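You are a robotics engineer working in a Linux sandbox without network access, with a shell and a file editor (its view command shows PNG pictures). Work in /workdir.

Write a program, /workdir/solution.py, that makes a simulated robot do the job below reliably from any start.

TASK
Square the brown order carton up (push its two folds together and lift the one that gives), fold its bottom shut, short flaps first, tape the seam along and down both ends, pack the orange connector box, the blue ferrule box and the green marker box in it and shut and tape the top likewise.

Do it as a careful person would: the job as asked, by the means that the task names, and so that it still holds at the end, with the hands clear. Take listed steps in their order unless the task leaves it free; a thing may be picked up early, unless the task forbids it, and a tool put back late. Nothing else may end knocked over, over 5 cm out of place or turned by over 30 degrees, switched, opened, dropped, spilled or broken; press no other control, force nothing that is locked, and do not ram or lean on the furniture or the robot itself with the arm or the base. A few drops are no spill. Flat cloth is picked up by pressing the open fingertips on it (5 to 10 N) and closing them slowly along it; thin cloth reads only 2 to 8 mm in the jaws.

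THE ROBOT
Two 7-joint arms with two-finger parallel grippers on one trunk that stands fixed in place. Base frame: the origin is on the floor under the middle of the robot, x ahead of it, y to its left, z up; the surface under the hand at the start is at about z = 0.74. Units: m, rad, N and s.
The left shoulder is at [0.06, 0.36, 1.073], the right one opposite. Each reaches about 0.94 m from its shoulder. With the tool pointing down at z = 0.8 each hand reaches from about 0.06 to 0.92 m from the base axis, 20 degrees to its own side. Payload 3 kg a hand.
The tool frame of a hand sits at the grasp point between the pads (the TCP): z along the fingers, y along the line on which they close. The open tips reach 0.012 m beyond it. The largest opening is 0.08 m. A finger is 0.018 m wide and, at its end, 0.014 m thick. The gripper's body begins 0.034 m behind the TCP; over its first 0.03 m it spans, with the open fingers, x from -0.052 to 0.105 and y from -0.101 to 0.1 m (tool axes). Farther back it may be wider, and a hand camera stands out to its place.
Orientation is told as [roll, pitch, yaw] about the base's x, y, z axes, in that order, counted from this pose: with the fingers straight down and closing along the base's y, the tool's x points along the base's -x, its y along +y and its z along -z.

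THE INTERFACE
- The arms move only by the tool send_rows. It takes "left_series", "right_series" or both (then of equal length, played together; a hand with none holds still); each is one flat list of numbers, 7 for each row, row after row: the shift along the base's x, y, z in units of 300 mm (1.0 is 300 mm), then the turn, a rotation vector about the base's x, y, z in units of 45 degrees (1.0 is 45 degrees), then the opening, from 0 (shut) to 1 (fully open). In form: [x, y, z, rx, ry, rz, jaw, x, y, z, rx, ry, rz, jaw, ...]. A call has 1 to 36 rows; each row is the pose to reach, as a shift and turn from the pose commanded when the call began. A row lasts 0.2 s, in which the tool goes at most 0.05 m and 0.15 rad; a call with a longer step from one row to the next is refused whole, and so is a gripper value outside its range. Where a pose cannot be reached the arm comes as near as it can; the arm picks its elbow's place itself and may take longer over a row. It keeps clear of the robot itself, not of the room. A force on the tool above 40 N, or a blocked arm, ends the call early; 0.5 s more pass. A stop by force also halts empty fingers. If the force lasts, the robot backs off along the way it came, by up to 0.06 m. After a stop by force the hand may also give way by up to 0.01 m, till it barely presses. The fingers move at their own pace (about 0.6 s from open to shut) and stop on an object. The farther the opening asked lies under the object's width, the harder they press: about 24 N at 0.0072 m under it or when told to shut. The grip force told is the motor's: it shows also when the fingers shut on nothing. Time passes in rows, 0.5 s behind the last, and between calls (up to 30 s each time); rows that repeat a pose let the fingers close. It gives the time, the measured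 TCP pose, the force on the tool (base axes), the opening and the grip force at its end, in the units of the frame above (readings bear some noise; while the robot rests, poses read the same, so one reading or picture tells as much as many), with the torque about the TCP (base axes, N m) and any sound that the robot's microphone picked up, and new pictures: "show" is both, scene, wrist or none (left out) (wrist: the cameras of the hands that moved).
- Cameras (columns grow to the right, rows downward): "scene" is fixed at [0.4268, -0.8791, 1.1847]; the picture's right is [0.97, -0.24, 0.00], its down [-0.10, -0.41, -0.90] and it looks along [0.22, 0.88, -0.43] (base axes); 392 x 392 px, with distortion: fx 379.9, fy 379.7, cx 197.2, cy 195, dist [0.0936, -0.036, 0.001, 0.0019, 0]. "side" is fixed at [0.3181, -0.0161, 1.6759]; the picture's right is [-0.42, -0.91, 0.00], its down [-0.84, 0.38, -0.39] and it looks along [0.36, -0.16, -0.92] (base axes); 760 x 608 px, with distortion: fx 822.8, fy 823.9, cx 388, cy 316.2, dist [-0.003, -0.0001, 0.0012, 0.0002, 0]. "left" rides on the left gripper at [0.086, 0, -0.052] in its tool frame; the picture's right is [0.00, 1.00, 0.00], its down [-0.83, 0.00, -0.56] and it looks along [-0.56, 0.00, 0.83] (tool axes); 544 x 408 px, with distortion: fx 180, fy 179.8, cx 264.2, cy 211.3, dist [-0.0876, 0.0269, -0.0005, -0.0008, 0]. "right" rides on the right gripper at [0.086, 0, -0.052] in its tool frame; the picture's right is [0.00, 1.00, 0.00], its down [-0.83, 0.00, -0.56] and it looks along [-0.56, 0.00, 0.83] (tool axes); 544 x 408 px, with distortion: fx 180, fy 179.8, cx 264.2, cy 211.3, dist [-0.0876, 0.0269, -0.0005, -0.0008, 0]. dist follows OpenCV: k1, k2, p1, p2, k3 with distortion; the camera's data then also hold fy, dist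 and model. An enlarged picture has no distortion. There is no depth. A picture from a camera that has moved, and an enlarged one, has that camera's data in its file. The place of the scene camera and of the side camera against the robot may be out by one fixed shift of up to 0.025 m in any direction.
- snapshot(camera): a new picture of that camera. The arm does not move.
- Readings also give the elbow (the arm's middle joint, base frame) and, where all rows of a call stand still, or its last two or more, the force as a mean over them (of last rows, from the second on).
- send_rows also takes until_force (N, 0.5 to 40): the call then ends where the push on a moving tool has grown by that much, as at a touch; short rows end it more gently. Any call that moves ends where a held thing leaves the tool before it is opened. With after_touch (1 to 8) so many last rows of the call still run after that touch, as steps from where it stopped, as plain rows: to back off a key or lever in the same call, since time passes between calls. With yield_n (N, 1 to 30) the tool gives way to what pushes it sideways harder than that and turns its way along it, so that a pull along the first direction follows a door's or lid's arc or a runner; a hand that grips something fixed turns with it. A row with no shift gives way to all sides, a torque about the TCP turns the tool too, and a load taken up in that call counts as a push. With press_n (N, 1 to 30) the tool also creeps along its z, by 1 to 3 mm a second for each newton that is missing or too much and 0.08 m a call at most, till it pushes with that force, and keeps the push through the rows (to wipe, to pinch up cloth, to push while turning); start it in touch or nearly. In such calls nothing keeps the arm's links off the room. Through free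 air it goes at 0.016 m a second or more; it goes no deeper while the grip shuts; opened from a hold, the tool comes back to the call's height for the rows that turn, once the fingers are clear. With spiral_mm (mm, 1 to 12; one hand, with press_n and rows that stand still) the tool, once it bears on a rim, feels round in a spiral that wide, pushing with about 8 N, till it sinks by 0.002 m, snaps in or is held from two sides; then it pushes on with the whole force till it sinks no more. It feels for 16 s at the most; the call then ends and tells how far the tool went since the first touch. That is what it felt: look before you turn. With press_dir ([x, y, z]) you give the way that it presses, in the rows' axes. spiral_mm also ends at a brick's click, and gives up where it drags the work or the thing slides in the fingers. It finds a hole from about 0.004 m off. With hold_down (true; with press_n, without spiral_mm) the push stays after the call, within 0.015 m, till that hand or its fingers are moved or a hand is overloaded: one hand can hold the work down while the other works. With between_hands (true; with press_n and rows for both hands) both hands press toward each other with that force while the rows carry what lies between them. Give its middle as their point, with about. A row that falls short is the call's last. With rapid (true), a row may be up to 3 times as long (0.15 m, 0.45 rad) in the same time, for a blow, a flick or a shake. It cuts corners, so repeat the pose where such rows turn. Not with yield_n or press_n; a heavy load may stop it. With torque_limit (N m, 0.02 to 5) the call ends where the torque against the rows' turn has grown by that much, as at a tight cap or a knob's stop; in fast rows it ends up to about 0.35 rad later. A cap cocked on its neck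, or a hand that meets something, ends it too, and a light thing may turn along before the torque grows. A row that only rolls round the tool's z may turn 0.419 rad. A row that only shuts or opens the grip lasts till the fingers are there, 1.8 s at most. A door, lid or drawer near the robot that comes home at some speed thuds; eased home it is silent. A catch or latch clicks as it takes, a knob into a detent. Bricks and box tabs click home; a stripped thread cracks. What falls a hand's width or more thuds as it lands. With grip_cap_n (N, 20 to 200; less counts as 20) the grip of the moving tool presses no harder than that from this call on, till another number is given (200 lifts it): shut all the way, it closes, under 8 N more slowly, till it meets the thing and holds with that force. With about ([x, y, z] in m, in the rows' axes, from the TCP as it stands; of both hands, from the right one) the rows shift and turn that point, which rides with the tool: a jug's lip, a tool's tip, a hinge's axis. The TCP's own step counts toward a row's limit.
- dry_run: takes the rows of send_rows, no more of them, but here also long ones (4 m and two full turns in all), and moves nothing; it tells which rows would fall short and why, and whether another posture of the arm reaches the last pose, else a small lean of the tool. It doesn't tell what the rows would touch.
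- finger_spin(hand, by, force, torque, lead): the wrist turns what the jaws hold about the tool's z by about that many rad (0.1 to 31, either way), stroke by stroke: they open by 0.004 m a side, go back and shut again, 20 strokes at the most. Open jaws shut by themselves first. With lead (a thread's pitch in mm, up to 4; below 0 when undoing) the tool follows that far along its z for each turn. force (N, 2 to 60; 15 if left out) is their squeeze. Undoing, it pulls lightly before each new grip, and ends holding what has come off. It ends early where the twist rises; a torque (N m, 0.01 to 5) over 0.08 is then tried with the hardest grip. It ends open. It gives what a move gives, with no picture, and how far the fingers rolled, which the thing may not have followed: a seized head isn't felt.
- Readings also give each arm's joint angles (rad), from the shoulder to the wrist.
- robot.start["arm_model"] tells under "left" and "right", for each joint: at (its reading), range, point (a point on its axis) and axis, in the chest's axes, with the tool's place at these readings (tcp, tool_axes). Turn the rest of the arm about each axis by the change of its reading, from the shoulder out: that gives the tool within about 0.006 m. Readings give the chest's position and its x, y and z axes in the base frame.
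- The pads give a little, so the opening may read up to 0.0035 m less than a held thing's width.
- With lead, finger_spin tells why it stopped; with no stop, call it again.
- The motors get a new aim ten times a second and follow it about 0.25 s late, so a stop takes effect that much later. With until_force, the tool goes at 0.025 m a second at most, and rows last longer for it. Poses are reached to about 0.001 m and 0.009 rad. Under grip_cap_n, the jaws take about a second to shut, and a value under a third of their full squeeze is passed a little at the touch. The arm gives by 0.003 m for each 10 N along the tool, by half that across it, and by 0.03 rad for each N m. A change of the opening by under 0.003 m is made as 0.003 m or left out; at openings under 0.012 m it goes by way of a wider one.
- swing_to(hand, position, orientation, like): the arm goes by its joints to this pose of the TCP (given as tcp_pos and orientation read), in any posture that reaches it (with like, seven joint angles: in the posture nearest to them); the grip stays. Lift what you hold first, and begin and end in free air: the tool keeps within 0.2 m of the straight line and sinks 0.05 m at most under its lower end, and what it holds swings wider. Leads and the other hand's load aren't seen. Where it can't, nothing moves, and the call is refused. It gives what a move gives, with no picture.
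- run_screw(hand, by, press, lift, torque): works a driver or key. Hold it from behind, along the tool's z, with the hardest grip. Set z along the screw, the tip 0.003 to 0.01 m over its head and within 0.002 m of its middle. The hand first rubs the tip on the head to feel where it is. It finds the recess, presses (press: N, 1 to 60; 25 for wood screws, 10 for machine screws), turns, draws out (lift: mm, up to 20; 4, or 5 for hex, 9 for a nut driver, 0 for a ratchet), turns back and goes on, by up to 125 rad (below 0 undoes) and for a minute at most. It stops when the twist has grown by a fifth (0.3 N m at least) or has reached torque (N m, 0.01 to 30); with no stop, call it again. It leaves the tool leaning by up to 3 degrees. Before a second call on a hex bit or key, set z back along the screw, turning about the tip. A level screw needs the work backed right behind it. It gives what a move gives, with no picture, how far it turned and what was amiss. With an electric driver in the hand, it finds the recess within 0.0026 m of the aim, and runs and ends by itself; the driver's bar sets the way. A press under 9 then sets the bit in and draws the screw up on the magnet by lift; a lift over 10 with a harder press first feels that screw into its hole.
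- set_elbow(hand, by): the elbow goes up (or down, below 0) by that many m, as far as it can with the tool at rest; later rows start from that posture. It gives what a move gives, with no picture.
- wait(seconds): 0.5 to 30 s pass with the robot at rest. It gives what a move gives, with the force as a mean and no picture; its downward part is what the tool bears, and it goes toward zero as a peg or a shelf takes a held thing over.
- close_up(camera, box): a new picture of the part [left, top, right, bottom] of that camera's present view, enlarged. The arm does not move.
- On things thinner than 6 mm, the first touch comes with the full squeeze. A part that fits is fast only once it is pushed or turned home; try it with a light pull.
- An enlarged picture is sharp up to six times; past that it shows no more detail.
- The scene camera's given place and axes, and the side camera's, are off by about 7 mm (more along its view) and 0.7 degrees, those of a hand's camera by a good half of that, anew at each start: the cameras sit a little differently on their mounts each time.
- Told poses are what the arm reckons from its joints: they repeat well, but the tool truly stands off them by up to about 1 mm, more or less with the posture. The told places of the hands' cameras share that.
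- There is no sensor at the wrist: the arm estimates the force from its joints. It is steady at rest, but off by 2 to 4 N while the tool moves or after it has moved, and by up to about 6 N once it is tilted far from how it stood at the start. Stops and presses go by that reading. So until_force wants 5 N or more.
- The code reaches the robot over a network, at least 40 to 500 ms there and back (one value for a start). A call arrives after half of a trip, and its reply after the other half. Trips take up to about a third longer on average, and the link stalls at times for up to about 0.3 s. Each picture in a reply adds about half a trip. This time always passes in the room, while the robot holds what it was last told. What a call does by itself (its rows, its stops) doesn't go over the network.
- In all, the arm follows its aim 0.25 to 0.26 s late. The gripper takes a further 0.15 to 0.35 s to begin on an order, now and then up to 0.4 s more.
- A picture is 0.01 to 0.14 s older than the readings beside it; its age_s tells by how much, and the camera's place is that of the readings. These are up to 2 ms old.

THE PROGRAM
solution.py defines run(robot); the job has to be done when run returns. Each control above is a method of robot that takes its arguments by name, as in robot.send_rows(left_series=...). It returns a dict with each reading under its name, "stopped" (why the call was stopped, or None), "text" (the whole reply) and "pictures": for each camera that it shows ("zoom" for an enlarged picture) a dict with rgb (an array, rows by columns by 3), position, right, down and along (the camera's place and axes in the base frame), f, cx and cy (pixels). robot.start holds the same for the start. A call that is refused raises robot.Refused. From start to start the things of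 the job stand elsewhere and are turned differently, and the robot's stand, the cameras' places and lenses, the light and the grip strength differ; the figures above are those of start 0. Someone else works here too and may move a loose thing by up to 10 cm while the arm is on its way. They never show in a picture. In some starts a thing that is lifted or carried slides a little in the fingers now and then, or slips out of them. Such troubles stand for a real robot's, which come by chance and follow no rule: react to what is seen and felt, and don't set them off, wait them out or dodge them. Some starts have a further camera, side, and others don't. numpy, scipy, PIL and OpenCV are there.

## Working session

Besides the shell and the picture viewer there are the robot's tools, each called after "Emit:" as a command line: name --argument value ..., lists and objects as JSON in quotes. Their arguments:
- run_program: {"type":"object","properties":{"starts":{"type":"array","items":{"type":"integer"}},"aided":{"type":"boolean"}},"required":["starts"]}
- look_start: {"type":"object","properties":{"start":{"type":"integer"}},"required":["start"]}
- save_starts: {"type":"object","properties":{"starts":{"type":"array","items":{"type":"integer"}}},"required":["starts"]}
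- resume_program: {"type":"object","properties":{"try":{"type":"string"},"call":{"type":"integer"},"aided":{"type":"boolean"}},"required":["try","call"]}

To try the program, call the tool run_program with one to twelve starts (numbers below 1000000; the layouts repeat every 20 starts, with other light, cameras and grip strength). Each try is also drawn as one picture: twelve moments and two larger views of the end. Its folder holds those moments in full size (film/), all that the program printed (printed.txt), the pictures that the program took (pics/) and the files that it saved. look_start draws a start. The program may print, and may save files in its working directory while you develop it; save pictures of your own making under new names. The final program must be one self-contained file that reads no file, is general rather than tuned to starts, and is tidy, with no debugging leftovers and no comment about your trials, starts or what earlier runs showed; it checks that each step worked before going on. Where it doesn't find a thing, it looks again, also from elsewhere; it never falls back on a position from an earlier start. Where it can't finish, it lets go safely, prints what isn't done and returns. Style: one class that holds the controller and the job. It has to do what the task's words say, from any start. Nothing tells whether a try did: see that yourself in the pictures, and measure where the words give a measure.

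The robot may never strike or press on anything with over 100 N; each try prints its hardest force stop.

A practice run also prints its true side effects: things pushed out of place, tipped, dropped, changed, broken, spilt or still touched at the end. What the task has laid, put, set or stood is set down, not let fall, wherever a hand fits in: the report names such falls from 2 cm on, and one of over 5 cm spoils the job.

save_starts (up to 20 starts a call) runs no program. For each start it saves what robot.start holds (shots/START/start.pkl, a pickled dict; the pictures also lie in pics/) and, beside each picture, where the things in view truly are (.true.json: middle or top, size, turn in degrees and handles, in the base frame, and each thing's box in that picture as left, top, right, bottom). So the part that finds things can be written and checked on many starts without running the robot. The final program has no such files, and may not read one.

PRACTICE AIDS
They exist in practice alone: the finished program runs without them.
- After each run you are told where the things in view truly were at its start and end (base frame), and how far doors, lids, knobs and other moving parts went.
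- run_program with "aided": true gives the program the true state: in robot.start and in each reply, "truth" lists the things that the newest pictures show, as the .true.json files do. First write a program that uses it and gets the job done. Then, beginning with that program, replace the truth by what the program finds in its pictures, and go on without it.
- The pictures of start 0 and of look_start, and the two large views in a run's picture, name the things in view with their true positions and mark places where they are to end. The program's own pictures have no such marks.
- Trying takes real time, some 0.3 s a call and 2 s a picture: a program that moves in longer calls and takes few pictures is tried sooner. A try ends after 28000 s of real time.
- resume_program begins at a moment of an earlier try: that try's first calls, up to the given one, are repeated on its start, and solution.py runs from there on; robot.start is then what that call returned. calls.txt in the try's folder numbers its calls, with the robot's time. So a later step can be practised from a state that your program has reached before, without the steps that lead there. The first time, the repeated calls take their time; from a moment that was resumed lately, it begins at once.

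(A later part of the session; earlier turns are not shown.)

```bash
cd /workdir && cat src/job.py
```

```text
    # ---------------------------------------------------------------- the small boxes

    def pick_box(self, name, lean, depth):
        """Takes a box across its width with the left hand, after a last look from above it."""
        for _ in range(4):
            centre, heading = self.boxes[name]
            heading = wrap(heading + 75, 180) - 75
            self.move([to(centre + Z * 0.13, upright(heading), 1)])
            centre, seen = self.boxes[name] = self.find_box(name)
            grip = centre + Z * (BOXES[name][2] - depth)
            hold = leaning(-along(heading + wrap(seen - heading, 180)), lean, 1)
            if np.linalg.norm((self.aim['left'][0] - grip)[:2]) > 0.03:
                continue
            self.move([to(grip + Z * 0.04, hold, 0.88), to(grip, pace=EASY), to(jaw=0)])
            if abs(self.width('left') - BOXES[name][1]) < 0.008:
                return grip
            self.move([to(jaw=1), to(grip + Z * 0.12)])
        raise RuntimeError('could not take the ' + name)

    def park_box(self, name):
        def room(place):
            return min(np.linalg.norm(place - centre) for other, (centre, _) in self.boxes.items() if other != name)

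        for _ in range(4):
            grip = self.pick_box(name, 0, 0.011)
            place = next((place for place in PARKING if room(place) > 0.075), max(PARKING, key=room))
            goal = place + Z * (grip[2] - TABLE + 0.001)
            try:
                self.move([to(grip + Z * 0.05), to(goal + Z * 0.05, upright(-90)), to(goal + Z * 0.008),
                           to(goal, pace=SLOW), to(jaw=0.88), to(goal + Z * 0.09)])
                self.boxes[name] = place, -90
                return
            except InterruptedError:
                self.recover_box(name)
        raise RuntimeError('could not set the %s aside' % name)

    def recover_box(self, name):
        below = self.aim['left'][0] * (1, 1, 0) + Z * TABLE
        self.move([to(below + Z * 0.3, jaw=1)])
        self.boxes[name] = below, self.boxes[name][1]
        self.boxes[name] = self.find_box(name)

    def clear_work_place(self):
        for name in sorted(BOXES, key=lambda name: np.linalg.norm(self.boxes[name][0] - PARKING[1])):
            self.park_box(name)

    # ---------------------------------------------------------------- squaring up

    def lay_flat_carton(self):
        """Slides the flat carton before the robot, with the fold that gives to the right."""
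        def press(inward, part, height, pace):
            spot = turn(Z, swing * part) @ inward
            return to(self.centre + (FLAT_PLACE - self.centre) * part - spot * reach + Z * (height + 0.012),
                      leaning(spot, 0), 0, pace)

        for _ in range(7):
            self.find_flat_carton()
            swing = wrap(-90 - self.heading)
            if abs(swing) < 4 and np.linalg.norm(self.centre - FLAT_PLACE) < 0.02:
                return
            swing = np.clip(swing, -50, 50)
            inward = along(-90 - swing / 2)
            reach = 1 / np.max(np.abs(turn(Z, -self.heading) @ inward)[:2] / (FLAT_HALF - 0.035))
            self.move_both(press, inward, (0, 0.09, FAST), (0, 0.02, FAST), (0, 0.007, CREEP),
                           (0.5, 0.007, EASY), (1, 0.007, EASY), (1, 0.06, FAST))
            self.centre, self.heading = FLAT_PLACE, self.heading + swing
        raise RuntimeError('could not slide the flat carton into place')

    def square_up(self):
        """Pushes the folds together, lifts the one that gives and folds it past square to tire the creases."""
        self.lay_flat_carton()
        right = along(self.heading)
        floor = self.centre - right * 0.08    # middle of the wall that stays on the table

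        def stop(place, height, lean, pace=FAST):
            return tip_at(floor + right * place + Z * height, leaning(right, lean), pace=pace)

        def fold(place, height, lean, pace=FAST):
            return tip_at(floor + right * place + Z * height, leaning(-right, lean), pace=pace)

        def lift(angle, bite, sag, lean, pace=SLOW):
            sin, cos = np.sin(np.radians(angle)), np.cos(np.radians(angle))
            return fold(0.11 + 0.16 * cos - bite, 0.003 + 0.16 * sin - sag, lean, pace)

        self.move([stop(-0.125, 0.06, 0), stop(-0.122, 0.015, 8), stop(-0.122, 0.0037, 8, CREEP),
                   stop(-0.105, 0.0037, 8, 0.003)],
                  [fold(0.285, 0.06, 0), fold(0.282, 0.015, 8), fold(0.282, 0.008, 8), fold(0.263, 0.008, 8)])
        self.move([to()] * 5 + [stop(-0.108, 0.009, 20), stop(-0.11, 0.015, 33), to()],
                  [lift(8, 0.007, 0, 8), lift(15, 0.005, 0.001, 8), lift(25, 0.002, 0.002, 8), lift(35, 0, 0.003, 8),
                   lift(45, -0.002, 0.004, 8), lift(60, -0.003, 0.005, 0), lift(75, -0.004, 0.006, -8),
                   lift(88, -0.005, 0.006, -17)])
        self.move([stop(-0.2, 0.05, 30), stop(-0.25, 0.18, 10)])
        self.move(right=[*(lift(angle, -0.005, 0.005, -17, 0.012) for angle in (100, 115, 126)),
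                         *(lift(angle, -0.012, 0.001, -17, EASY) for angle in (115, 100, 85)),
                         lift(70, -0.012, 0.001, -10, EASY), lift(60, -0.03, -0.04, 0, BRISK)])
        self.centre, self.heading = floor + right * 0.03, self.heading
        self.find_carton('lying')

    # ---------------------------------------------------------------- handling the carton

    def axes(self, height=0.0):
        """The carton's middle at a height, its long axis (away from the robot) and its short one (to the left)."""
        return self.centre + Z * height, along(self.heading), along(self.heading + 90)

    @staticmethod
    def clamp(axis, inward, middle, half, roll, lean, pace=FAST):
        """A hand lying nearly level against a wall, rolled about the axis between the hands."""
        return tip_at(middle - inward * half, leaning(inward, lean, 1, turn(axis, roll) @ -Z), 1, pace)

    def level_hands(self, axis, middle):
        """Brings both hands, lying nearly level, to either side above a point."""
        for hand, side in zip(HANDS, (1, -1)):
            self.swing(hand, *self.clamp(axis, side * axis, middle + Z * 0.1, 0.19, 45, 65)[:2], LEVEL_HAND)

    def stand_up(self):
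        """Squeezes the lying sleeve square and stands it on its top flaps."""
        right = along(self.heading)
        middle, goal = self.centre + Z * 0.09, FLAT_PLACE + (0.03, 0.06, 0.1315)
        shift, clamp = goal - middle, partial(self.clamp, right)
        self.level_hands(right, middle)
        self.move_both(clamp, right, (middle + Z * 0.01, 0.16, 45, 77),
                       (middle, 0.14, 45, 77, EASY), (middle, 0.11, 45, 77, CREEP))
        self.carry(middle, [to(Z * 0.04, pace=EASY), to(Z * 0.08, turn(right, -30), pace=0.02),
                            to(shift / 2 + Z * 0.06, turn(right, -60), pace=0.02),
                            to(shift + Z * 0.02, turn(right, -90), pace=0.02), to(shift + Z * 0.004, pace=SLOW)], 15)
        self.move_both(clamp, right, (goal, 0.109, -45, 77, 0.003), (goal, 0.122, -45, 77, CREEP),
                       (goal, 0.17, -45, 77), (goal + Z * 0.12, 0.2, -45, 50))
        self.centre, self.heading, self.height = goal * (1, 1, 0) + Z * TABLE, self.heading + 180, FLAP + DEPTH + 0.0055
        self.find_carton('bottom open')

    def turn_by_flap(self):
        """Takes the carton by its near long flap, which still stands up, and turns it to the work place."""
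        def flap(part, rise, pace):
            heading = self.heading + (WORK_HEADING - self.heading) * part
            centre = self.centre + (WORK_PLACE - self.centre) * part
            return to(centre + along(heading + 90) * HALF_SHORT + Z * (self.height + FLAP - 0.022 + rise),
                      upright(heading - 180), pace=pace)

        self.move([to(*flap(0, 0.06, FAST)[:2], 0.6), flap(0, 0, BRISK), to(jaw=0)], [to(REST)])
        self.move([flap(0, 0.003, FAST), *(flap(part, 0.003, EASY) for part in (0.25, 0.5, 0.75, 1)), flap(1, 0, FAST),
                   to(jaw=0.6), flap(1, 0.06, FAST)])
        self.centre, self.heading = WORK_PLACE, WORK_HEADING

    def shift(self, quarter=False):
        """Lifts the standing carton to the work place, on request with a quarter turn to the right."""
        swing = wrap(WORK_HEADING - self.heading + 90 * quarter, 90) - 90 * quarter
        side = wrap(self.heading - 90, 90) + 90    # heading of the wall that faces the left hand
        half = HALF_LONG if abs(wrap(side - self.heading, 180)) < 45 else HALF_SHORT
        middle, goal = (place + Z * (self.height - 0.024) for place in (self.centre, WORK_PLACE))

        def wall(inward, middle, gap, pace=FAST):
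            return tip_at(middle - inward * (half + gap), leaning(inward, 14), pace=pace)

        self.move_both(wall, -along(side), (middle + Z * 0.09, 0.03), (middle, 0.02, BRISK), (middle, -0.001, CREEP))
        self.carry(middle, [to(Z * 0.014, pace=SLOW), to(goal - middle + Z * 0.014, turn(Z, swing), pace=EASY),
                            to(goal - middle + Z * 0.003, pace=CREEP)], 12)
        self.move_both(wall, -along(side + swing), (goal, -0.002, 0.003), (goal, 0.016, CREEP),
                       (goal + Z * 0.11, 0.025))
        self.centre, self.heading = WORK_PLACE, self.heading + swing

    def turn_over(self):
        """Rolls the carton onto its far end and on onto its taped bottom."""
        middle, ahead, left = self.axes(0.125)
        right, clamp = -left, partial(self.clamp, -left)

        def roll(middle, goal):
            shift = goal - middle
            self.carry(middle, [to(Z * 0.03, pace=EASY), to(Z * 0.055, turn(right, -30), pace=0.02),
                                to(shift / 2 + Z * 0.058, turn(right, -60), pace=0.02),
                                to(shift + Z * 0.02, turn(right, -90), pace=0.02),
                                to(shift + Z * 0.004, pace=SLOW)], 12)

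        self.level_hands(right, middle)
        self.move_both(clamp, right, (middle, 0.13, 45, 77),
                       (middle, 0.1, 45, 77, EASY), (middle, 0.081, 45, 77, CREEP))
        on_end = PACK_PLACE + Z * 0.1145
        roll(middle, on_end)
        middle, goal = on_end - ahead * 0.012 + Z * 0.015, PACK_PLACE + Z * 0.071 + ahead * 0.015
        self.move_both(clamp, right, (on_end, 0.08, -45, 77, 0.003), (on_end, 0.1, -45, 77, CREEP))
        self.adopt_pose(HANDS)
        self.move_both(clamp, right, (on_end + Z * 0.02, 0.11, -45, 77), (middle + Z * 0.02, 0.11, 22, 77),
                       (middle + Z * 0.02, 0.11, 90, 77), (middle, 0.1, 90, 77, EASY), (middle, 0.081, 90, 77, CREEP))
        roll(middle, goal)
        self.move_both(clamp, right, (goal, 0.08, 0, 77, 0.003), (goal, 0.1, 0, 77, CREEP), (goal, 0.13, 0, 77),
                       (goal + Z * 0.18, 0.19, -30, 50))
        self.centre, self.height = PACK_PLACE, DEPTH + 0.008
        self.find_carton('top open')

    # ---------------------------------------------------------------- the flaps

    def long_flap(self, inward, angle, radius, pace=SLOW):
        """A waypoint with both fingertips on the outside of a long flap."""
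        hinge, rotation = self.centre + Z * (self.height - 0.0045) - inward * HALF_SHORT, leaning(inward, 40)
        return to(on_flap(hinge, inward, angle, radius, 0.0135) - rotation[:, 2] * 0.003, rotation, 1, pace)

    def press_long_flaps(self, *approach):
        """Creases both long flaps down; they spring back half way."""
        self.move_both(self.long_flap, -self.axes()[2], *approach, (75, 0.055), (90, 0.055), (90, 0.055),
                       (60, 0.056, 0.02), (30, 0.06, 0.02), (0, 0.13, FAST))

    def fold_bottom(self):
        """Folds the short flaps in, so far that they stay down, and then the long flaps over them."""
        def short_flap(inward, angle, radius, lean=12, pace=SLOW):
            fingers = leaning(inward, lean)[:, 2]
            behind = np.cross(Z, inward) * np.sign(inward[1])
            tip = on_flap(self.centre + Z * (self.height - 0.0085) - inward * HALF_LONG, inward, angle, radius, 0.01)
            return to(tip + leaning(inward, lean)[:, 0] * 0.047 - fingers * 0.004, frame(fingers, behind), 1, pace)

        self.move_both(short_flap, -self.axes()[1], (-30, 0.11, 12, FAST), (-15, 0.06, 12, BRISK), (0, 0.06),
                       (30, 0.058), (60, 0.05), (90, 0.045), (110, 0.042), (130, 0.04, 6), (150, 0.037, 3),
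                       (160, 0.035, 0), (168, 0.035, 0), (140, 0.035, 3, EASY), (100, 0.04, 8, EASY),
                       (70, 0.04, 12, EASY), (30, 0.05, 12, BRISK), (0, 0.12, 12, FAST))
        self.find_carton('bottom shorts in')
        self.turn_by_flap()
        self.find_carton('bottom shorts in')
        self.press_long_flaps((-40, 0.12, FAST), (-20, 0.06, BRISK), (0, 0.06), (20, 0.06), (40, 0.058), (60, 0.056))

    def spread_top(self):
        """Bends the top flaps outward, so that a hand gets down to the carton's floor."""
        def inside(half, camera, inward, angle, radius, gap=0.0125, pace=SLOW):
            hinge = self.centre + Z * (self.height - 0.006) - inward * half
            return to(on_flap(hinge, inward, angle, radius, -gap), leaning(inward, 22, camera(inward)), 1, pace)

        way = [(0, 0.13, 0.028, FAST), (0, 0.066, 0.028, BRISK), (0, 0.066), (-20, 0.065), (-45, 0.06), (-70, 0.058),
               (-92, 0.058), (-60, 0.06, 0.0125, 0.02), (-30, 0.08, 0.0125, BRISK), (0, 0.15, 0.0125, FAST)]
        _, ahead, left = self.axes()
        self.move_both(partial(inside, HALF_SHORT, lambda inward: -1), -left, *way)
        self.move_both(partial(inside, HALF_LONG, lambda inward: -1), -ahead, *way)
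        self.find_carton('top spread')

    def fold_top(self):
        """Folds the short flaps in and holds them there while the first long flap comes over them."""
        def short_flap(inward, angle, radius, pace=SLOW):
            hinge = self.centre + Z * (self.height - 0.008) - inward * HALF_LONG
            rotation = leaning(inward, 25, -np.sign(inward[0]))
            return to(on_flap(hinge, inward, angle, radius, 0.0135) - rotation[:, 2] * 0.003, rotation, 1, pace)

        self.find_carton('top spread')
        top, ahead, left = self.axes(self.height)
        self.move_both(short_flap, -ahead, (-35, 0.15, FAST), (-52, 0.11, FAST), (-55, 0.075, EASY), (-40, 0.066),
                       (-20, 0.062), (0, 0.06), (30, 0.058), (60, 0.052), (90, 0.047), (118, 0.045),
                       (90, 0.047, EASY), (50, 0.055, EASY), (10, 0.08, BRISK), (-10, 0.15, FAST))
        self.find_carton('top shorts in')
        top, ahead, left = self.axes(self.height)
        hold = top + left * 0.04
        reach = [(-50, 0.15, FAST), (-75, 0.11, FAST)]
        rise = [(-72, 0.062, EASY), (-45, 0.06), (-20, 0.06), (0, 0.06), (20, 0.06), (40, 0.058), (60, 0.056), (72, 0.055)]
        self.move([to(hold + Z * 0.14, frame(-Z, left), 1), to(hold + Z * 0.07), to(hold + Z * 0.006, pace=SLOW)],
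                  [self.long_flap(left, *setting) for setting in reach])
        self.move(right=[self.long_flap(left, *setting) for setting in rise])
        self.move([to(hold + left * 0.015 + Z * 0.1, pace=BRISK), *(self.long_flap(-left, *setting) for setting in reach + rise)])
        self.press_long_flaps()

    # ---------------------------------------------------------------- packing

    def pack(self):
        """Sets the boxes side by side on the carton's floor; the hand leans to clear the end walls."""
        self.spread_top()
        self.move(right=[to(REST, upright())])
        for name, lean, place, height in (('green marker box', 30, 0.06, 0.049), ('blue ferrule box', -25, -0.05, 0.053),
                                          ('orange connector box', 0, 0.003, 0.054)):
            floor, ahead, left = self.axes()
            goal, hold = floor + ahead * place + left * 0.005 + Z * height, turn(left, -lean) @ leaning(left, 17, 1)
            for _ in range(3):
                self.move([to(self.boxes[name][0] + Z * 0.26, upright(-90), 1)])
                grip = self.pick_box(name, 17, 0.002)
                try:
                    self.move([to(grip + Z * 0.05), to(grip * (1, 1, 0) + Z * (TABLE + 0.21)),
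                               to(goal + Z * 0.16, hold), to(goal + Z * 0.03), to(goal + Z * 0.01, pace=SLOW),
                               to(goal, pace=CREEP), to(jaw=BOXES[name][1] / OPENING + 0.11)])
                    break
                except InterruptedError:
                    self.recover_box(name)
            self.move([to(goal - hold[:, 2] * 0.02, pace=EASY), to(goal + Z * 0.2)])

    # ---------------------------------------------------------------- taping

    def take_gun(self):
        """Takes the gun by its handle with the right hand, after a last look from above it."""
        for _ in range(4):
            centre, heading = self.gun
            self.move(right=[to(centre + turn(Z, heading) @ GUN_GRIP + Z * 0.17, upright(heading), 1)])
            centre, heading = self.gun = self.find_gun()
            grip = centre + turn(Z, heading) @ GUN_GRIP
            if np.linalg.norm((self.aim['right'][0] - grip)[:2]) > 0.03:
                continue
            self.move(right=[to(grip + Z * 0.05, upright(heading), 0.6), to(grip, pace=0.02), to(jaw=0)])
            if abs(self.width('right') - HANDLE_WIDTH) < 0.004:
                self.gun_home = self.gun_home or self.gun
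                self.gun_in_hand = GUN_GRIP.copy(), GUN_HOLD
                return
            self.move(right=[to(jaw=0.6), to(grip + Z * 0.1)])
        raise RuntimeError('could not take the tape gun')

    def gun_at(self, roller, rotation, pace=FAST):
        """A waypoint that brings the gun's roller to a point, with the gun's axes as given."""
        grip, hold = self.gun_in_hand
        return to(roller + rotation @ (grip - ROLLER), rotation @ hold, pace=pace)

    def on_seam(self, place, height, pitch, pace=FAST, aside=0.0):
        """The roller by the seam: `place` counts toward the robot, and at pitch 90 the nose is down."""
        top, ahead, left = self.axes(self.height)
        nose = turn(left, -pitch) @ -ahead
        return self.gun_at(top - ahead * place - left * aside + Z * height, frame(-left, nose), pace)

    def put_gun_back(self):
        centre, heading = self.gun = self.gun_home
        rotation = turn(Z, heading)
        roller = centre + rotation @ ROLLER
        return [self.gun_at(roller + (-0.06, 0, 0.1), rotation), self.gun_at(roller + Z * 0.03, rotation),
                self.gun_at(roller + Z * 0.002, rotation, 0.012), to(jaw=0.6), self.gun_at(roller + Z * 0.12, rotation)]

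    def hold_flaps(self):
        """The left hand presses both long flaps down at the far end, a finger on each."""
        top, ahead, _ = self.axes(self.height)
        self.swing('left', top + ahead * 0.098 + Z * 0.17, leaning(-ahead, 45), ELBOW_OUT)
        self.move([to(top + ahead * 0.098 + Z * height, None, jaw, pace) for height, jaw, pace in (
            (0.058, 1, FAST), (0.032, 0.85, SLOW), (0.017, 0.7, SLOW), (0.008, 0.6, CREEP))])

    def lay_strip(self):
        """Tapes from beyond the seam's middle to its near end and down that end wall, and cuts the tape."""
        edge, seam = HALF_LONG + BOARD / 2, self.on_seam
        lifted = self.aim['right'][0] + Z * 0.05
        self.move(right=[to(lifted, pace=BRISK), to(np.array([0.4, min(lifted[1] + 0.1, -0.25), TABLE + 0.15])),
                         seam(0.05, 0.045, 115, aside=0.15), seam(0.02, 0.04, 112), seam(-0.025, 0.022, 112, BRISK),
                         seam(-0.025, 0.014, 112, SLOW)])
        self.move(right=[to(), to(), to(), seam(0.005, 0.014, 97, SLOW), seam(edge - 0.012, 0.014, 97, SLOW)],
                  press_n=11, press_dir=[0, 0, -1])
        if 'rip' not in self.heard:
            print('no tape was drawn on the seam')

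        def corner(angle, bite):
            radius = ROLLER_RADIUS - bite
            return seam(edge + radius * np.sin(np.radians(angle)), radius * np.cos(np.radians(angle)),
                        97 + 69 * angle / 90, CREEP)

        self.move(right=[corner(0, 0.002), corner(30, 0.001), corner(60, 0.002), corner(90, 0.004)])
        for bite in (0.006, 0.009, 0.013):
            wall = edge + ROLLER_RADIUS - bite
            self.move(right=[seam(wall, -0.006, 166, CREEP), seam(wall, -0.056, 166, CREEP)])
            if 'rip' in self.heard:
                break
            self.move(right=[seam(wall + 0.01, -0.05, 166), seam(wall + 0.01, -0.006, 166, EASY)])
        self.move(right=[seam(wall + 0.003, -0.056, 145), seam(wall + 0.003, -0.056, 137), seam(wall + 0.003, -0.056, 129), to()])
        if 'snap' not in self.heard:
            print('the tape was not cut')
        self.move(right=[seam(0.15, -0.05, 130, EASY), seam(0.15, 0.01, 105), seam(0.08, 0.02, 120, aside=0.17), *self.put_gun_back()])

    def tape_half(self, shape):
        self.find_carton(shape)
        if np.linalg.norm(self.centre - WORK_PLACE) > 0.02 or abs(self.heading - WORK_HEADING) > 7:
            self.shift()
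            self.find_carton(shape)
        self.move(right=[to(REST)])
        self.hold_flaps()
        for _ in range(4):
            self.take_gun()
            try:
                self.lay_strip()
                break
            except InterruptedError:
                self.recover_gun()
        self.move([to(self.aim['left'][0] + Z * 0.12, pace=BRISK)], [to(REST, upright(), 1)])

    def recover_gun(self):
        self.move(right=[to(self.aim['right'][0] + (0, -0.08, 0.08), jaw=1), to(np.array([0.42, -0.28, 1.1]), upright())])
        self.gun = self.find_gun()

    def tape(self, side):
        """One strip toward each end, with a half turn of the carton between them; they overlap in the middle."""
        self.tape_half(side + ' folded')
        self.find_carton(side + ' shut')
        self.shift(quarter=True)
        self.find_carton(side + ' shut')
        self.shift(quarter=True)
        self.tape_half(side + ' shut')
        self.find_carton(side + ' shut')

    # ---------------------------------------------------------------- the whole job

    def run(self):
        self.survey()
        self.clear_work_place()
        self.square_up()
        self.stand_up()
        self.fold_bottom()
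        self.tape('bottom')
        self.turn_over()
        self.pack()
        self.fold_top()
        self.tape('top')
```

```bash
cd /workdir && cat src/look0.py src/truth.py && cat dev/p9.py | head -330
```

```text
    # ---------------------------------------------------------------- looking

    def picture(self, hand):
        return self.robot.snapshot(camera=hand)['pictures'][hand]

    def overlook(self, centre, height, spread=0.17):
        """Brings the hands to either side above a place and returns their pictures of it."""
        self.move(*([to(centre + (-0.05, side * spread, height), leaning(X, 10), 1)] for side in (1, -1)))
        self.adopt_pose(HANDS)
        self.untwist(*HANDS)
        return [self.picture(hand) for hand in HANDS]

    def survey(self):
        pictures = self.overlook(np.array([0.47, -0.07, TABLE]), 0.36, 0.27)
        self.move([to(np.array([0.5, 0.2, 1.02]), upright(-90))], [to(np.array([0.5, -0.36, 1.06]), upright(90))])
        self.fit_all(pictures + [self.picture(hand) for hand in HANDS])

    def find_box(self, name):
        return self.fit_box(name, [self.picture('left')])

    def find_gun(self):
        return self.fit_gun([self.picture('right')])

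    def find_flat_carton(self):
        self.move(*([to(self.centre + (0, side * 0.17, 0.2), leaning(-side * Y, 0), 1)] for side in (1, -1)))
        self.adopt_pose(HANDS)
        self.untwist(*HANDS)
        self.fit_flat([self.picture(hand) for hand in HANDS])

    def find_carton(self, shape):
        top = 0.16 if shape == 'lying' else self.height + (0 if 'shut' in shape else 0.06)
        self.fit_carton(shape, self.overlook(self.centre, top + 0.17))


import os, sys, pickle, time
np.set_printoptions(precision=4, suppress=True, linewidth=170)
MOCK = '/mock/' in os.getcwd()
def print(*a):
    import builtins
    with open('log.txt', 'a') as f: builtins.print(*a, file=f)
def where():
    f = sys._getframe(2); out = []
    while f and len(out) < 2:
        n = f.f_code.co_name
        if n not in ('move', 'move_both', 'carry', 'send', 'run', '<listcomp>', '<genexpr>'): out.append(n)
        f = f.f_back
    return '<'.join(out)
class Dev(CartonPacker):
    def __init__(s, robot):
        s.truth = {}; s.k = 0; s.t0 = time.time(); os.makedirs('views', exist_ok=True)
        super().__init__(robot); s.note(robot.start)
    def note(s, r):
        for t in r.get('truth') or []: s.truth[t['name'].replace('brown order ', '')] = dict(t, n=s.robot.i)
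        return r
    def send(s, series, **kw):
        aim = dict(s.aim); s.robot.label = where()
        try: super().send(series, **kw)
        finally:
            r = s.note(s.reading); o = '#%d t%.0f %s' % (s.robot.i, r['t'], where())
            for h in series:
                e = (s.pose(h)[0] - aim[h][0]) * 1000
                o += ' |%s p%s' % (h[0], np.round(s.pose(h)[0], 3))
                if np.abs(e).max() > 1.2 and 'between_hands' not in kw: o += ' e%s' % np.round(e, 1)
                if np.abs(r[h + '_contact_force']).max() > 4.5: o += ' F%s' % np.round(r[h + '_contact_force'], 0)
                if r[h + '_grasp_force'] > 5: o += ' w%.1f g%.0f M%s' % (r[h + '_grip_width'] * 1000, r[h + '_grasp_force'], np.round(r[h + '_moment'], 1))
            print(o, *[l[:150] for l in r['text'].split('\n') if l.startswith('heard') or 'out of reach' in l], (r['stopped'] or '')[:110])
    def picture(s, hand):
        return s.note(s.robot.snapshot(camera=hand))['pictures'][hand]
    def fresh(s, names, since):
        for c in ('scene', 'side', 'left', 'right'):
            if MOCK or all(s.truth.get(k, {'n': -9})['n'] >= since for k in names): return
            if c in s.robot.start['pictures']: s.note(s.robot.snapshot(camera=c))
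    def keep(s, kind, pics, guess):
        s.k += 1; pickle.dump((kind, pics, guess, s.truth, s.reading), open('views/%02d_%s.pkl' % (s.k, kind.replace(' ', '_')), 'wb'))
    def thing(s, name, z):
        t = s.truth[name]; return np.array([*t['centre'][:2], z]), t['yaw']
    def flat(s):
        c, yaw = s.thing('carton', TABLE); s.centre, s.heading = c + along(yaw) * .08, yaw
    def fit_all(s, pics):
        s.truth.setdefault('blue tape gun', dict(centre=[.55, -.52, .77], yaw=15, tilt=0))
        s.truth.setdefault('carton', dict(centre=[.48, -.1, .74], yaw=-10, tilt=0))
        s.keep('all', pics, None); s.flat(); s.boxes = {n: s.thing(n, TABLE) for n in BOXES}; s.gun = s.thing('blue tape gun', TABLE + GUN_HALF_WIDTH)
    def fit_box(s, name, pics):
        if MOCK: return s.boxes[name]
        s.fresh([name], s.robot.i); s.keep(name, pics, s.boxes[name]); print('   ', name, s.truth[name]['centre'], s.truth[name]['yaw'], s.truth[name]['tilt']); return s.thing(name, TABLE)
    def fit_gun(s, pics):
        if MOCK: return s.gun
        n = 'blue tape gun'; s.fresh([n], s.robot.i); s.keep('gun', pics, s.gun); print('    gun', s.truth[n]['centre'], s.truth[n]['yaw'], s.truth[n]['tilt'])
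        if s.truth[n]['tilt'] > 20 or s.truth[n]['centre'][2] > .78: s.robot.snapshot(camera='scene'); raise RuntimeError('gun lies badly')
        return s.thing(n, TABLE + GUN_HALF_WIDTH)
    def fit_flat(s, pics):
        if MOCK: return
        s.fresh(['carton'], s.robot.i - 1); s.keep('flat', pics, (s.centre, s.heading)); s.flat(); print('    flat', s.centre, s.heading)
    def fit_carton(s, shape, pics):
        if MOCK:
            if shape != 'lying': s.heading = wrap(s.heading - 45, 180) + 45
            return
        W = ['carton %s wall' % k for k in ('left', 'right', 'back')]
        s.fresh(W, s.robot.i - 1); s.keep(shape, pics, (s.centre, s.heading, s.height))
        l, r = (np.array(s.truth[k]['centre']) for k in W[:2]); g = s.centre, s.heading
        s.centre = (l + r) / 2 * (1, 1, 0) + Z * TABLE; h = np.degrees(np.arctan2(*(r - l)[1::-1]))
        s.heading = h if shape == 'lying' else wrap(h - 45, 180) + 45
        print('   ', shape, s.centre[:2], '%.1f' % s.heading, 'd', np.round((s.centre - g[0])[:2] * 1000), '%.1f' % wrap(s.heading - g[1], 180), 'z %.3f %.3f' % (l[2], r[2]),
              ' '.join('%s=%.0f' % (''.join(w[0] if w != 'back' else 'k' for w in n.split()[1:]), t['now']) for n, t in sorted(s.truth.items()) if 'now' in t and 'kw' != n))
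        if 'shut' in shape: s.robot.snapshot(camera='scene')
    def take_gun(s):
        super().take_gun(); s.keep('held', [s.picture('right')], s.gun)
def run(robot):
    Dev(robot).run()
TABLE=.74
HS=('left','right')
def wrap(a,m=360): return (a+m/2)%m-m/2
def lean(n,alpha,w=-Z,cam=-1):
    "fingers along w, tipped by alpha toward n; cam=-1: camera on the side away from n"
    a=np.radians(alpha); return frame(n*np.sin(a)+w*np.cos(a),cam*(n*np.cos(a)-w*np.sin(a)))
def edge(p,R,side=-1): return (p-R@A(.009*side,0,.012),R)
class Job(Bot):
    def look(s,n=None,cam='scene'):
        n0=s.n; W=('carton left wall','carton right wall','carton back wall')
        for c in[cam]+[c for c in('side','scene','left','right') if c!=cam]:
            s.snap(c,n if c==cam else None)
            if '/mock/' in os.getcwd() or all(s.truth.get(k,{'n':-1})['n']>=n0 for k in W): break
        print('   ',n,s.angles(),[s.truth[k]['centre'] for k in W if k in s.truth])
    def expect(s,x,y,th=None):
        if '/mock/' in os.getcwd():
            s.truth['carton']=dict(s.truth['carton'],centre=[x,y,.742],yaw=-90)
            if th: s.truth['carton left wall']=dict(s.truth['carton left wall'],now=th)
    def park(s):
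        for name,x in(('green marker box',.80),('orange connector box',.715),('blue ferrule box',.63)):
            for _ in range(4):
                t=s.truth[name]; h=t['size'][2]; yaw=wrap(t['yaw']+60,180)-60
                p=A(*t['centre'][:2],TABLE+h-.014); q=A(x,.32,p[2]+.001)
                s.go('left',(p+Z*.07,down(yaw),1)); s.snap('left'); t=s.truth[name]; yaw=wrap(t['yaw']+60,180)-60; p=A(*t['centre'][:2],p[2])
                s.go('left',(p+Z*.07,down(yaw),1),(p,None,1),(p,None,0))
                if s.last['left_grip_width']<.02: s.go('left',(p+Z*.15,None,1)); s.snap('left'); continue
                try: s.go('left',(p+Z*.05,None),(q+Z*.05,down(-90)),(q+Z*.01,None),(q,None),(q,None,1),(q+Z*.07,None)); break
                except Slip: s.go('left',(s.p['left']+Z*.1,None,1)); s.snap('left')
    def drag(s,x,y):
        c=s.truth['carton']; yaw=c['yaw']; C=A(*c['centre'][:2],TABLE)+rz(yaw)@A(.08,0,0); goal=A(x,y,TABLE); turn=wrap(-90-yaw)
        def pose(k,z):
            d=rz(yaw+turn*k)@A(.15,0,0); m=C+(goal-C)*k+Z*(z+.012)
            return (m-d,lean(A(0,-1,0),0),0),(m+d,lean(A(0,1,0),0),0)
        def both(*ks,**kw): ps=[pose(*k) for k in ks]; s.go2([p[0] for p in ps],[p[1] for p in ps],**kw)
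        both((0,.08)); both((0,.02)); both((0,.012),(0,.007),step=.004); s.st('press')
        both((.5,.007),(1,.007),step=.012); s.st('dragged'); both((1,.06)); s.look('a0'); s.expect(x,y+.08)
    def square(s):
        c=s.truth['carton']; O=A(*c['centre'][:2],TABLE); Rc=rz(c['yaw']); u=Rc[:,0]
        def PL(a,z,t): return edge(O+u*a+Z*z,lean(u,t))
        def PR(a,z,t): return edge(O+u*a+Z*z,lean(-u,t))
        def arc(th,d,dz,t): a=np.radians(th); return PR(.11+.16*np.cos(a)-d,.003+.16*np.sin(a)-dz,t)
        s.go2([PL(-.125,.06,0)+(1,)],[PR(.285,.06,0)+(1,)])
        s.go2([PL(-.12,.015,8),PL(-.12,.0037,8)+(None,3)],[PR(.28,.015,8),PR(.28,.008,8)+(None,3)],step=.03)
        s.go2([PL(-.105,.0037,8)],[PR(.263,.008,8)],step=.003); s.st('sq')
        s.go('right',arc(8,.007,0,8),arc(15,.005,.001,8),arc(25,.002,.002,8),arc(35,0,.003,8),arc(45,-.002,.004,8),step=0.01); s.st('th45')
        s.go2([PL(-.108,.009,20)+(None,5),PL(-.110,.014,35)+(None,4),PL(-.110,.014,35)+(None,4)],[arc(60,-.003,.005,0)+(None,5),arc(75,-.004,.006,-8)+(None,4),arc(88,-.005,.006,-17)+(None,4)]); s.st('88'); s.look('a1')
        s.go('left',PL(-.20,.04,35),PL(-.30,.16,20))
        s.go('right',arc(100,-.005,.005,-17),arc(115,-.005,.005,-17),arc(126,-.005,.005,-17),step=.012); s.st('124'); s.look()
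        s.go('right',arc(115,-.012,.001,-17),arc(100,-.012,.001,-17),arc(85,-.012,.001,-17),arc(70,-.012,.001,-10),arc(60,-.03,-.04,0),step=0.015); s.look('a2'); s.expect(.47,.08,70)

    def carry(s,M,way,step=.02,astep=.1,**kw):
        "way: list of (shift, rotation) of the middle M from now"
        rows=[];p,R=np.zeros(3),np.eye(3)
        for p1,R1 in way:
            d=rv(R1@R.T); n=max(1,int(np.ceil(max(np.linalg.norm(p1-p)/step,np.linalg.norm(d)/astep))))
            rows+=[(p+(p1-p)*i/n,Rot.from_rotvec(d*i/n).as_matrix()@R) for i in range(1,n+1)]; p,R=p1,R1
        a={h+'_series':[float(x) for p,R in rows for x in(*(p/.3),*(rv(R)/(np.pi/4)),s.j[h])] for h in HS}
        if '/mock/' in os.getcwd():
            return s.rows({h:[(M+p+R@(s.p[h]-M),R@s.R[h],s.j[h]) for p,R in rows] for h in HS})
        r=s.take(s.r.send_rows(**a,about=[float(x) for x in M-s.pos('right')],**kw)); s.n+=1
        if r['stopped']: print('  stop',r['stopped'])
        for h in HS: s.sync(h)
    def wall(s,k): return A(*s.truth['carton %s wall'%k]['centre'])
    def tube(s):
        l,r,b=s.wall('left'),s.wall('right'),s.wall('back'); C=(l+r)/2; u=unit((r-l)*A(1,1,0)); w=unit((b-C)*A(1,1,0)); return C,u,w
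    def fake(s,C,u,w):
        if '/mock/' in os.getcwd():
            for k,p in(('left',C-u*.112),('right',C+u*.112),('back',C+w*.082)): s.truth['carton %s wall'%k]=dict(s.truth['carton %s wall'%k],centre=list(p))
    def tip(s):
        s.fake(A(.47,.03,.817),A(0,-1,0),Z)
        C,u,_=s.tube(); M=A(C[0],C[1],TABLE+.09); r0=45
        def pose(M,half,roll,u=u,al=77):
            w=rot(u,roll)@-Z
            return [edge(M-n*half,lean(n,al,w,1),1)+(1,) for n in(u,-u)]
        def both(*ks,**kw): ps=[pose(*k) for k in ks]; s.go2([p[0] for p in ps],[p[1] for p in ps],**kw)
        s.go2([(M-u*.22+Z*.16,down(0))],[(M+u*.22+Z*.16,down(0))])
        both((M+Z*.06,.19,50,u,60)); both((M,.16,r0)); both((M,.135,r0),step=.015); both((M,.110,r0),step=.005); s.st('squeeze'); s.look('b0')
        G=A(.5,.06,TABLE+.1315); D=G-M
        s.carry(M,[(Z*.04,rot(u,0)),(Z*.08,rot(u,-30)),(D/2+Z*.06,rot(u,-60)),(D+Z*.02,rot(u,-90)),(D+Z*.004,rot(u,-90))],step=.02,astep=.1,between_hands=True,press_n=15); s.st('turned'); s.look('b1')
        both((G,.109,r0-90),(G,.125,r0-90),step=.003); s.look('b2'); both((G,.17,r0-90),(G+Z*.1,.21,0,u,50)); s.look('b3'); s.fake(G,u,A(.92,-.38,0))
    def shorts(s):
        s.free(); C,u,w=s.tube(); C[2]=TABLE+.177
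        def P(n,a,r,beta=12,off=.010):
            a=np.radians(a); b=np.radians(beta); z=n*np.sin(b)-Z*np.cos(b); R=frame(z,A(-1,0,0)-u*(u@A(-1,0,0))); y=R[:,1]*np.sign(R[:,1]@n)
            tip=C-n*.112+n*(r*np.sin(a)-off*np.cos(a))+Z*(r*np.cos(a)+off*np.sin(a))
            return (tip-y*.047-z*.004,R,1)
        def both(*ks,**kw): s.go2([P(u,*k) for k in ks],[P(-u,*k) for k in ks],**kw)
        both((-30,.1),(-15,.06)); both((0,.06),(30,.058),(60,.05),(90,.045),(110,.042),(130,.04,6),(150,.037,3),(160,.035,0),(168,.035,0),step=.008); s.st('o168'); s.look('d0','side')
        both((140,.035,3),(100,.04,8),(70,.04),(30,.05),(0,.11),step=.015); s.look('d1','side')
    def free(s):
        for h in HS: s.sync(h)
    def turn(s):
        s.free(); C,u,w=s.tube(); yaw=np.degrees(np.arctan2(u[1],u[0])); P=C+w*.082; P[2]=TABLE+.261-.018
        s.go2([(A(.47,.3,1.1),None)],[(A(.45,-.3,1.1),down(0))]); s.swing('left',A(.5,.2,1.1),down(-45),like=[0,0,0,2.3,0,.9,-.8]); print(s.q('left'))
        s.go('left',(P+Z*.06,down(yaw),.6),(P,None),(P,None,0)); s.st('pinch')
        G=A(.5,.07,C[2]); turn=-yaw
        s.go('left',(P+Z*.003,None),*[(C+(G-C)*k+rz(turn*k)@(P-C)+Z*.003,down(yaw+turn*k)) for k in(.25,.5,.75,1)],astep=.1)
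        s.go('left',(s.p['left']-Z*.003,None),(None,None,.6),(s.p['left']+Z*.06,None),(A(.5,.25,1.06),None)); s.look('c1','side'); s.fake(G,A(1,0,0),A(0,1,0))
    def longs(s,top=.181):
        C,u,w=s.tube(); C[2]=TABLE+top; w=np.cross(Z,u); w*=-np.sign(w[1])
        def P(n,a,r,off=.0135):
            a=np.radians(a); R=lean(n,40)
            return (C-n*.082+n*(r*np.sin(a)-off*np.cos(a))+Z*(r*np.cos(a)+off*np.sin(a))-R[:,2]*.003,R,1)
        def both(*ks,**kw): s.go2([P(w,*k) for k in ks],[P(-w,*k) for k in ks],**kw)
        both((-40,.11),(-20,.06)); both((0,.06),(20,.06),(40,.058),(60,.056),(75,.055),(90,.055),step=.01); s.st('long'); s.look('f0','side')
        both((60,.056),(30,.06),(0,.12),step=.02); s.look('f1','side')
    def G(s,g,a,z):
        t=np.radians(g); m=s.m; nose=m*np.cos(t)+Z*np.sin(t); y=m*np.sin(t)-Z*np.cos(t); Rg=np.c_[nose,y,np.cross(nose,y)]
        return (s.T+m*a+Z*z+Rg@(GRIP-ROLLER),Rg@TG)
    def see(s,n):
        s.st(n); p=s.r.start['pictures']
        s.snap('scene',n,boxfor(p['scene'],cube(s.T,A(.17,.08,.12)))); print('   ',s.angles(),s.wall('back'),[k for k in s.truth if 'tape' in k])
    def fetch(s):
        at=A(.5,-.42,1.0)
        for _ in range(4):
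            s.go('right',(A(.5,-.3,1.08),down(180*0),.6),(at,None)); s.snap('right')
            g=s.truth.get('blue tape gun',dict(centre=[.55,-.5,.77],yaw=0)); pg=A(*g['centre']); Rg=rz(g['yaw'])
            s.go('right',(pg+Rg@GRIP+Z*.08,Rg@TG),(pg+Rg@GRIP,Rg@TG),(None,None,0)); s.st('gun','right'); s.gun=getattr(s,'gun',(pg,Rg))
            try:
                s.go('right',(s.p['right']+Z*.04,None),step=.025); p,R2=s.G(-75,-.16,.03)
                s.go('right',(A(.58,-.3,.82),None),(A(.6,-.27,1.0),None),(p+A(0,-.2,0),R2),(p,R2),s.G(-75,-.15,-.06),step=.04,astep=.12); return
            except Slip: at=s.p['right']*A(1,1,0)+Z*1.05; s.go('right',(at,None,.6))
    def hold(s,top):
        C,u,w=s.tube(); s.T=A(C[0],C[1],TABLE+top); s.m=m=u*-np.sign(u[0]); R=lean(-m,25,cam=1)
        def L(a,z,j): return (s.T+m*a+Z*(z+.014),R,j)
        s.L=L
        s.go('right',(A(.5,-.3,1.05),down(0))); s.go('left',L(.08,.09,1),L(.08,.045,1)); s.go('left',L(.08,.02,.85),L(.08,.005,.7),L(.08,-.003,.6),step=.006); s.see('h0')
    def heard(s,w): return any(w in l for l in s.last['text'].split('\n') if l.startswith('heard'))
    def tape(s,tag):
        L=s.L; s.fetch()
        def mv(*ks,step=.005,astep=.08,log=True):
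            s.go('right',*[s.G(*k) for k in ks],step=step,astep=astep); e=rv(s.ori('right')@s.R['right'].T)[1]
            if log: s.st('%s rot%.1f'%(ks[-1],np.degrees(e)),'right')
        mv((-75,-.13,-.06),step=.01,log=False)
        for deep in(-.119,-.115,-.109,-.102):
            mv((-75,deep,-.06),step=.003); mv((-75,-.120,-.055),(-75,-.120,-.035))
            if s.heard('rip') or '/mock/' in os.getcwd(): break
            mv((-75,-.13,-.04),(-75,-.13,-.06),step=.01,log=False)
        mv((-75,-.121,-.012),(-75,-.126,0),(-74,-.122,.011),(-72,-.112,.015),(-70,-.104,.0105)); mv((-70,-.07,.0105),step=.008); mv((-70,-.01,.0105),step=.008)
        Rl=lean(A(0,-1,0),45)
        s.go('left',L(.09,.05,.6),(s.T+A(-.08,.14,.1),Rl),(s.T+A(0,.09,.04),Rl,0))
        s.go('left',(s.T+A(0,.075,.022),Rl),(s.T+A(0,.075,.009),Rl),step=.005); s.st('left','left')
        mv((-70,.105,.0105),step=.008); mv((-80,.116,.014),(-110,.125,.011),(-140,.129,0),(-155,.127,-.008),astep=.12)
        mv((-155,.122,-.016),(-155,.122,-.06)); mv((-140,.122,-.06),(-130,.123,-.06),astep=.05); print('cut',s.heard('snap'))
        mv((-130,.15,-.06),step=.01,log=False); mv((-100,.17,.04),step=.03,astep=.12,log=False); s.go('left',(s.T+A(0,.12,.06),None),(A(.5,.3,1.1),down(-45),1))
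        pg,Rg=s.gun
        s.go('right',(A(.4,-.22,1.08),None),(A(.5,-.35,.95),Rg@TG),(pg+Rg@GRIP+Z*.04,None),astep=.12); s.go('right',(pg+Rg@GRIP+Z*.002,None),step=.01); s.st('back','right')
        s.go('right',(None,None,.6),(s.p['right']+Z*.1,None),(A(.5,-.3,1.1),down(0),1)); s.look(tag+'0','side'); s.look(tag+'1'); print(s.truth['blue tape gun'])
    def grasp(s,M,u,half,roll,al=77):
        w=rot(u,roll)@-Z
        return [edge(M-n*half,lean(n,al,w,1),1)+(1,) for n in(u,-u)]
    def over(s):
        C,u,_=s.tube(); u=u*np.sign(u[0]); n=np.cross(u,Z)
        def both(*ks,**kw): ps=[s.grasp(k[0],n,*k[1:]) for k in ks]; s.go2([p[0] for p in ps],[p[1] for p in ps],**kw)
        M=A(C[0],C[1],TABLE+.125)
        s.go2([(M-n*.2+Z*.16,down(0))],[(M+n*.2+Z*.16,down(0))])
        both((M+Z*.05,.16,50,60),(M,.13,45),(M,.105,45)); both((M,.081,45),step=.005); s.st('squeeze')
        D=Z*(.1145-.125)
        s.carry(M,[(Z*.03,rot(n,0)),(Z*.06,rot(n,-30)),(Z*.05,rot(n,-60)),(D+Z*.02,rot(n,-90)),(D+Z*.004,rot(n,-90))],between_hands=True,press_n=12); s.st('turned'); G=M+D
        both((G,.080,-45),(G,.1,-45),step=.004); s.free(); s.look('m0')
        M=G-u*.012+Z*.015
        both((G+Z*.02,.11,-45),(M+Z*.02,.11,90),(M,.10,90)); both((M,.081,90),step=.005); s.st('squeeze')
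        G=A(.5,.07,TABLE+.184-.125+.012)+u*.015; D=G-M
        s.carry(M,[(Z*.03,rot(n,0)),(Z*.05,rot(n,-30)),(D/2+Z*.06,rot(n,-60)),(D+Z*.02,rot(n,-90)),(D+Z*.004,rot(n,-90))],between_hands=True,press_n=12); s.st('turned')
        both((G,.080,0),(G,.1,0),step=.004); s.free(); both((G,.13,0),(G+Z*.16,.2,0,50)); s.look('m1'); s.fake(A(.5,.07,.79),u,n)
    def reset(s):
        s.go2([(A(.47,.3,1.1),None)],[(A(.47,-.25,1.1),None)])
        s.swing('left',A(.5,.27,1.1),down(-90),like=[0,0,0,2.3,0,.9,-1.4]); s.swing('right',A(.5,-.15,1.1),down(90),like=[0,0,0,2.3,0,.9,1.4])
    def axes(s,z):
        C,u,_=s.tube(); u=u*np.sign(u[0]); C[2]=TABLE+z; return C,u,np.cross(Z,u)
    def splay(s):
        C,u,v=s.axes(.104)
        def P(n,a,r,off=.0125,half=.082,dz=0):
            a=np.radians(a); R=lean(n,15)
            return (C+Z*dz-n*half+n*(r*np.sin(a)+off*np.cos(a))+Z*(r*np.cos(a)-off*np.sin(a)),R,1)
        def both(*ks,**kw): s.go2([P(-v,*k) for k in ks],[P(v,*k) for k in ks],**kw)
        both((0,.125,.028),(0,.066,.028)); both((0,.066),(-20,.065),(-45,.06),(-70,.058),(-92,.058),step=.01); s.st('splay'); both((-60,.06),(-30,.08),(0,.14),step=.02); s.look('n0','side')
        def both(*ks,**kw): s.go2([P(-u,*k,half=.112,dz=-.004) for k in ks],[P(u,*k,half=.112,dz=-.004) for k in ks],**kw)
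        s.go2([(C+u*.1+v*.15+Z*.16,P(-u,0,0)[1]@rot(Z,30),1)],[(C-u*.1-v*.15+Z*.16,P(u,0,0)[1],1)])
        both((0,.13,.028),(0,.066,.028)); both((0,.066,.0125),(-20,.065,.0125),(-45,.06,.0125),(-70,.058,.0125),(-92,.058,.0125),step=.01); s.st('splay'); both((-60,.06,.0125),(-30,.08,.0125),(0,.14,.0125),step=.02)
        s.go2([(A(.62,.25,1.02),down(-135)),(A(.65,.3,1.),down(-90))],[(A(.45,-.3,1.05),down(0))]); s.look('n1','side')
    def pack(s):
        for name,gam,ut,zt in(('green marker box',30,.06,.049),('blue ferrule box',-25,-.05,.053),('orange connector box',0,.003,.054)):
            C,u,v=s.axes(0)
            for _ in range(3):
                t=s.truth[name]; p=A(*t['centre'][:2],TABLE+t['size'][2]-.002)
                s.go('left',(p+Z*.1,down(-90),1)); s.snap('left'); t=s.truth[name]; p=A(*t['centre'][:2],p[2]); d=rz(wrap(t['yaw']-90,180)+90)@A(1,0,0); R=lean(d,17,cam=1)
                s.go('left',(p+Z*.05,R,.85),(p,None),(None,None,0)); s.st(name,'left')
                R=rot(v,-gam)@lean(v,17,cam=1); q=C+u*ut+v*.005+Z*zt
                try:
                    s.go('left',(p+Z*.05,None),(A(p[0],p[1]-.03,TABLE+.22),None),(q*A(1,1,0)+Z*(TABLE+.22),R),(q+Z*.04,None))
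                    s.go('left',(q+Z*.02,None),step=.008); s.st('-20','left'); s.go('left',(q,None),step=.005); s.st('put','left'); s.snap('scene','p'+name[0],boxfor(s.r.start['pictures']['scene'],cube(C+Z*.12,A(.2,.1,.12)))); break
                except Slip: s.go('left',(s.p['left']*A(1,1,0)+Z*1.05,None,1)); s.snap('left')
            s.go('left',(None,None,s.last['left_grip_width']/.08+.13)); s.go('left',(q-R[:,2]*.02,None),(q+Z*.18,None),(A(.62,.25,1.),down(-90),1),step=.03); s.look('q'+name[0],'side'); print(s.truth[name]['centre'],s.truth[name]['yaw'])
    def close(s):
        C,u,v=s.axes(.100)
        def P(n,a,r,beta=12,off=.010):
            a=np.radians(a); b=np.radians(beta); z=n*np.sin(b)-Z*np.cos(b); R=frame(z,v*-(n@u)); y=R[:,1]*np.sign(R[:,1]@n)
            tip=C-n*.112+n*(r*np.sin(a)-off*np.cos(a))+Z*(r*np.cos(a)+off*np.sin(a))
            return (tip-y*.047-z*.004,R,1)
        def both(*ks,**kw): s.go2([P(-u,*k) for k in ks],[P(u,*k) for k in ks],**kw)
        both((-40,.15),(-62,.10)); both((-55,.075),(-40,.066),(-20,.062),(0,.06),(30,.058),(60,.05),(90,.045),(110,.043),(125,.042),step=.008); s.st('125'); s.look('r0','side')
        both((100,.04),(70,.045),(30,.05),(0,.12),step=.015); s.look('r1','side')
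        C=C+Z*.004; R=frame(-Z,v)
        def Q(n,a,r,off=.0135):
            a=np.radians(a); R=lean(n,40)
            return (C-n*.082+n*(r*np.sin(a)-off*np.cos(a))+Z*(r*np.cos(a)+off*np.sin(a))-R[:,2]*.003,R,1)
        up=[(-72,.062),(-45,.06),(-20,.06),(0,.06),(20,.06),(40,.058),(60,.056)]
        s.go2([(C+v*.045+Z*.12,R,1),(C+v*.045+Z*.06,R,1)],[(C-v*.2-u*.1+Z*.14,None),Q(v,-50,.15),Q(v,-75,.11)])
        s.go('left',(C+v*.045+Z*.008,R),step=.008); s.st('both'); s.look('r2','side')
        s.go('right',*[Q(v,*k) for k in up],Q(v,72,.055),step=.008); s.st('A'); s.look('r3','side')
        s.go('left',(C+v*.06+Z*.09,None),Q(-v,-50,.15),Q(-v,-75,.11)); s.look('r4','side')
        s.go('left',*[Q(-v,*k) for k in up],Q(-v,72,.055),step=.008); s.go2([Q(-v,90,.055)],[Q(v,90,.055)],step=.008); s.st('B'); s.look('r5','side')
        s.go2([Q(-v,*k) for k in((60,.056),(30,.06),(0,.12))],[Q(v,*k) for k in((60,.056),(30,.06),(0,.12))],step=.02); s.look('r6','side')
GRIP=A(-.044,-.017,-.002); ROLLER=A(.14,-.05,0); TG=frame([0,0,-1],[-1,0,0])
def run(robot):
    b=Job(robot)
    b.park(); b.drag(.47,0); b.square(); b.tip(); b.shorts(); b.turn(); b.longs(); b.hold(.183); b.tape('k'); b.over(); b.reset(); b.splay(); b.pack(); b.close()
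```

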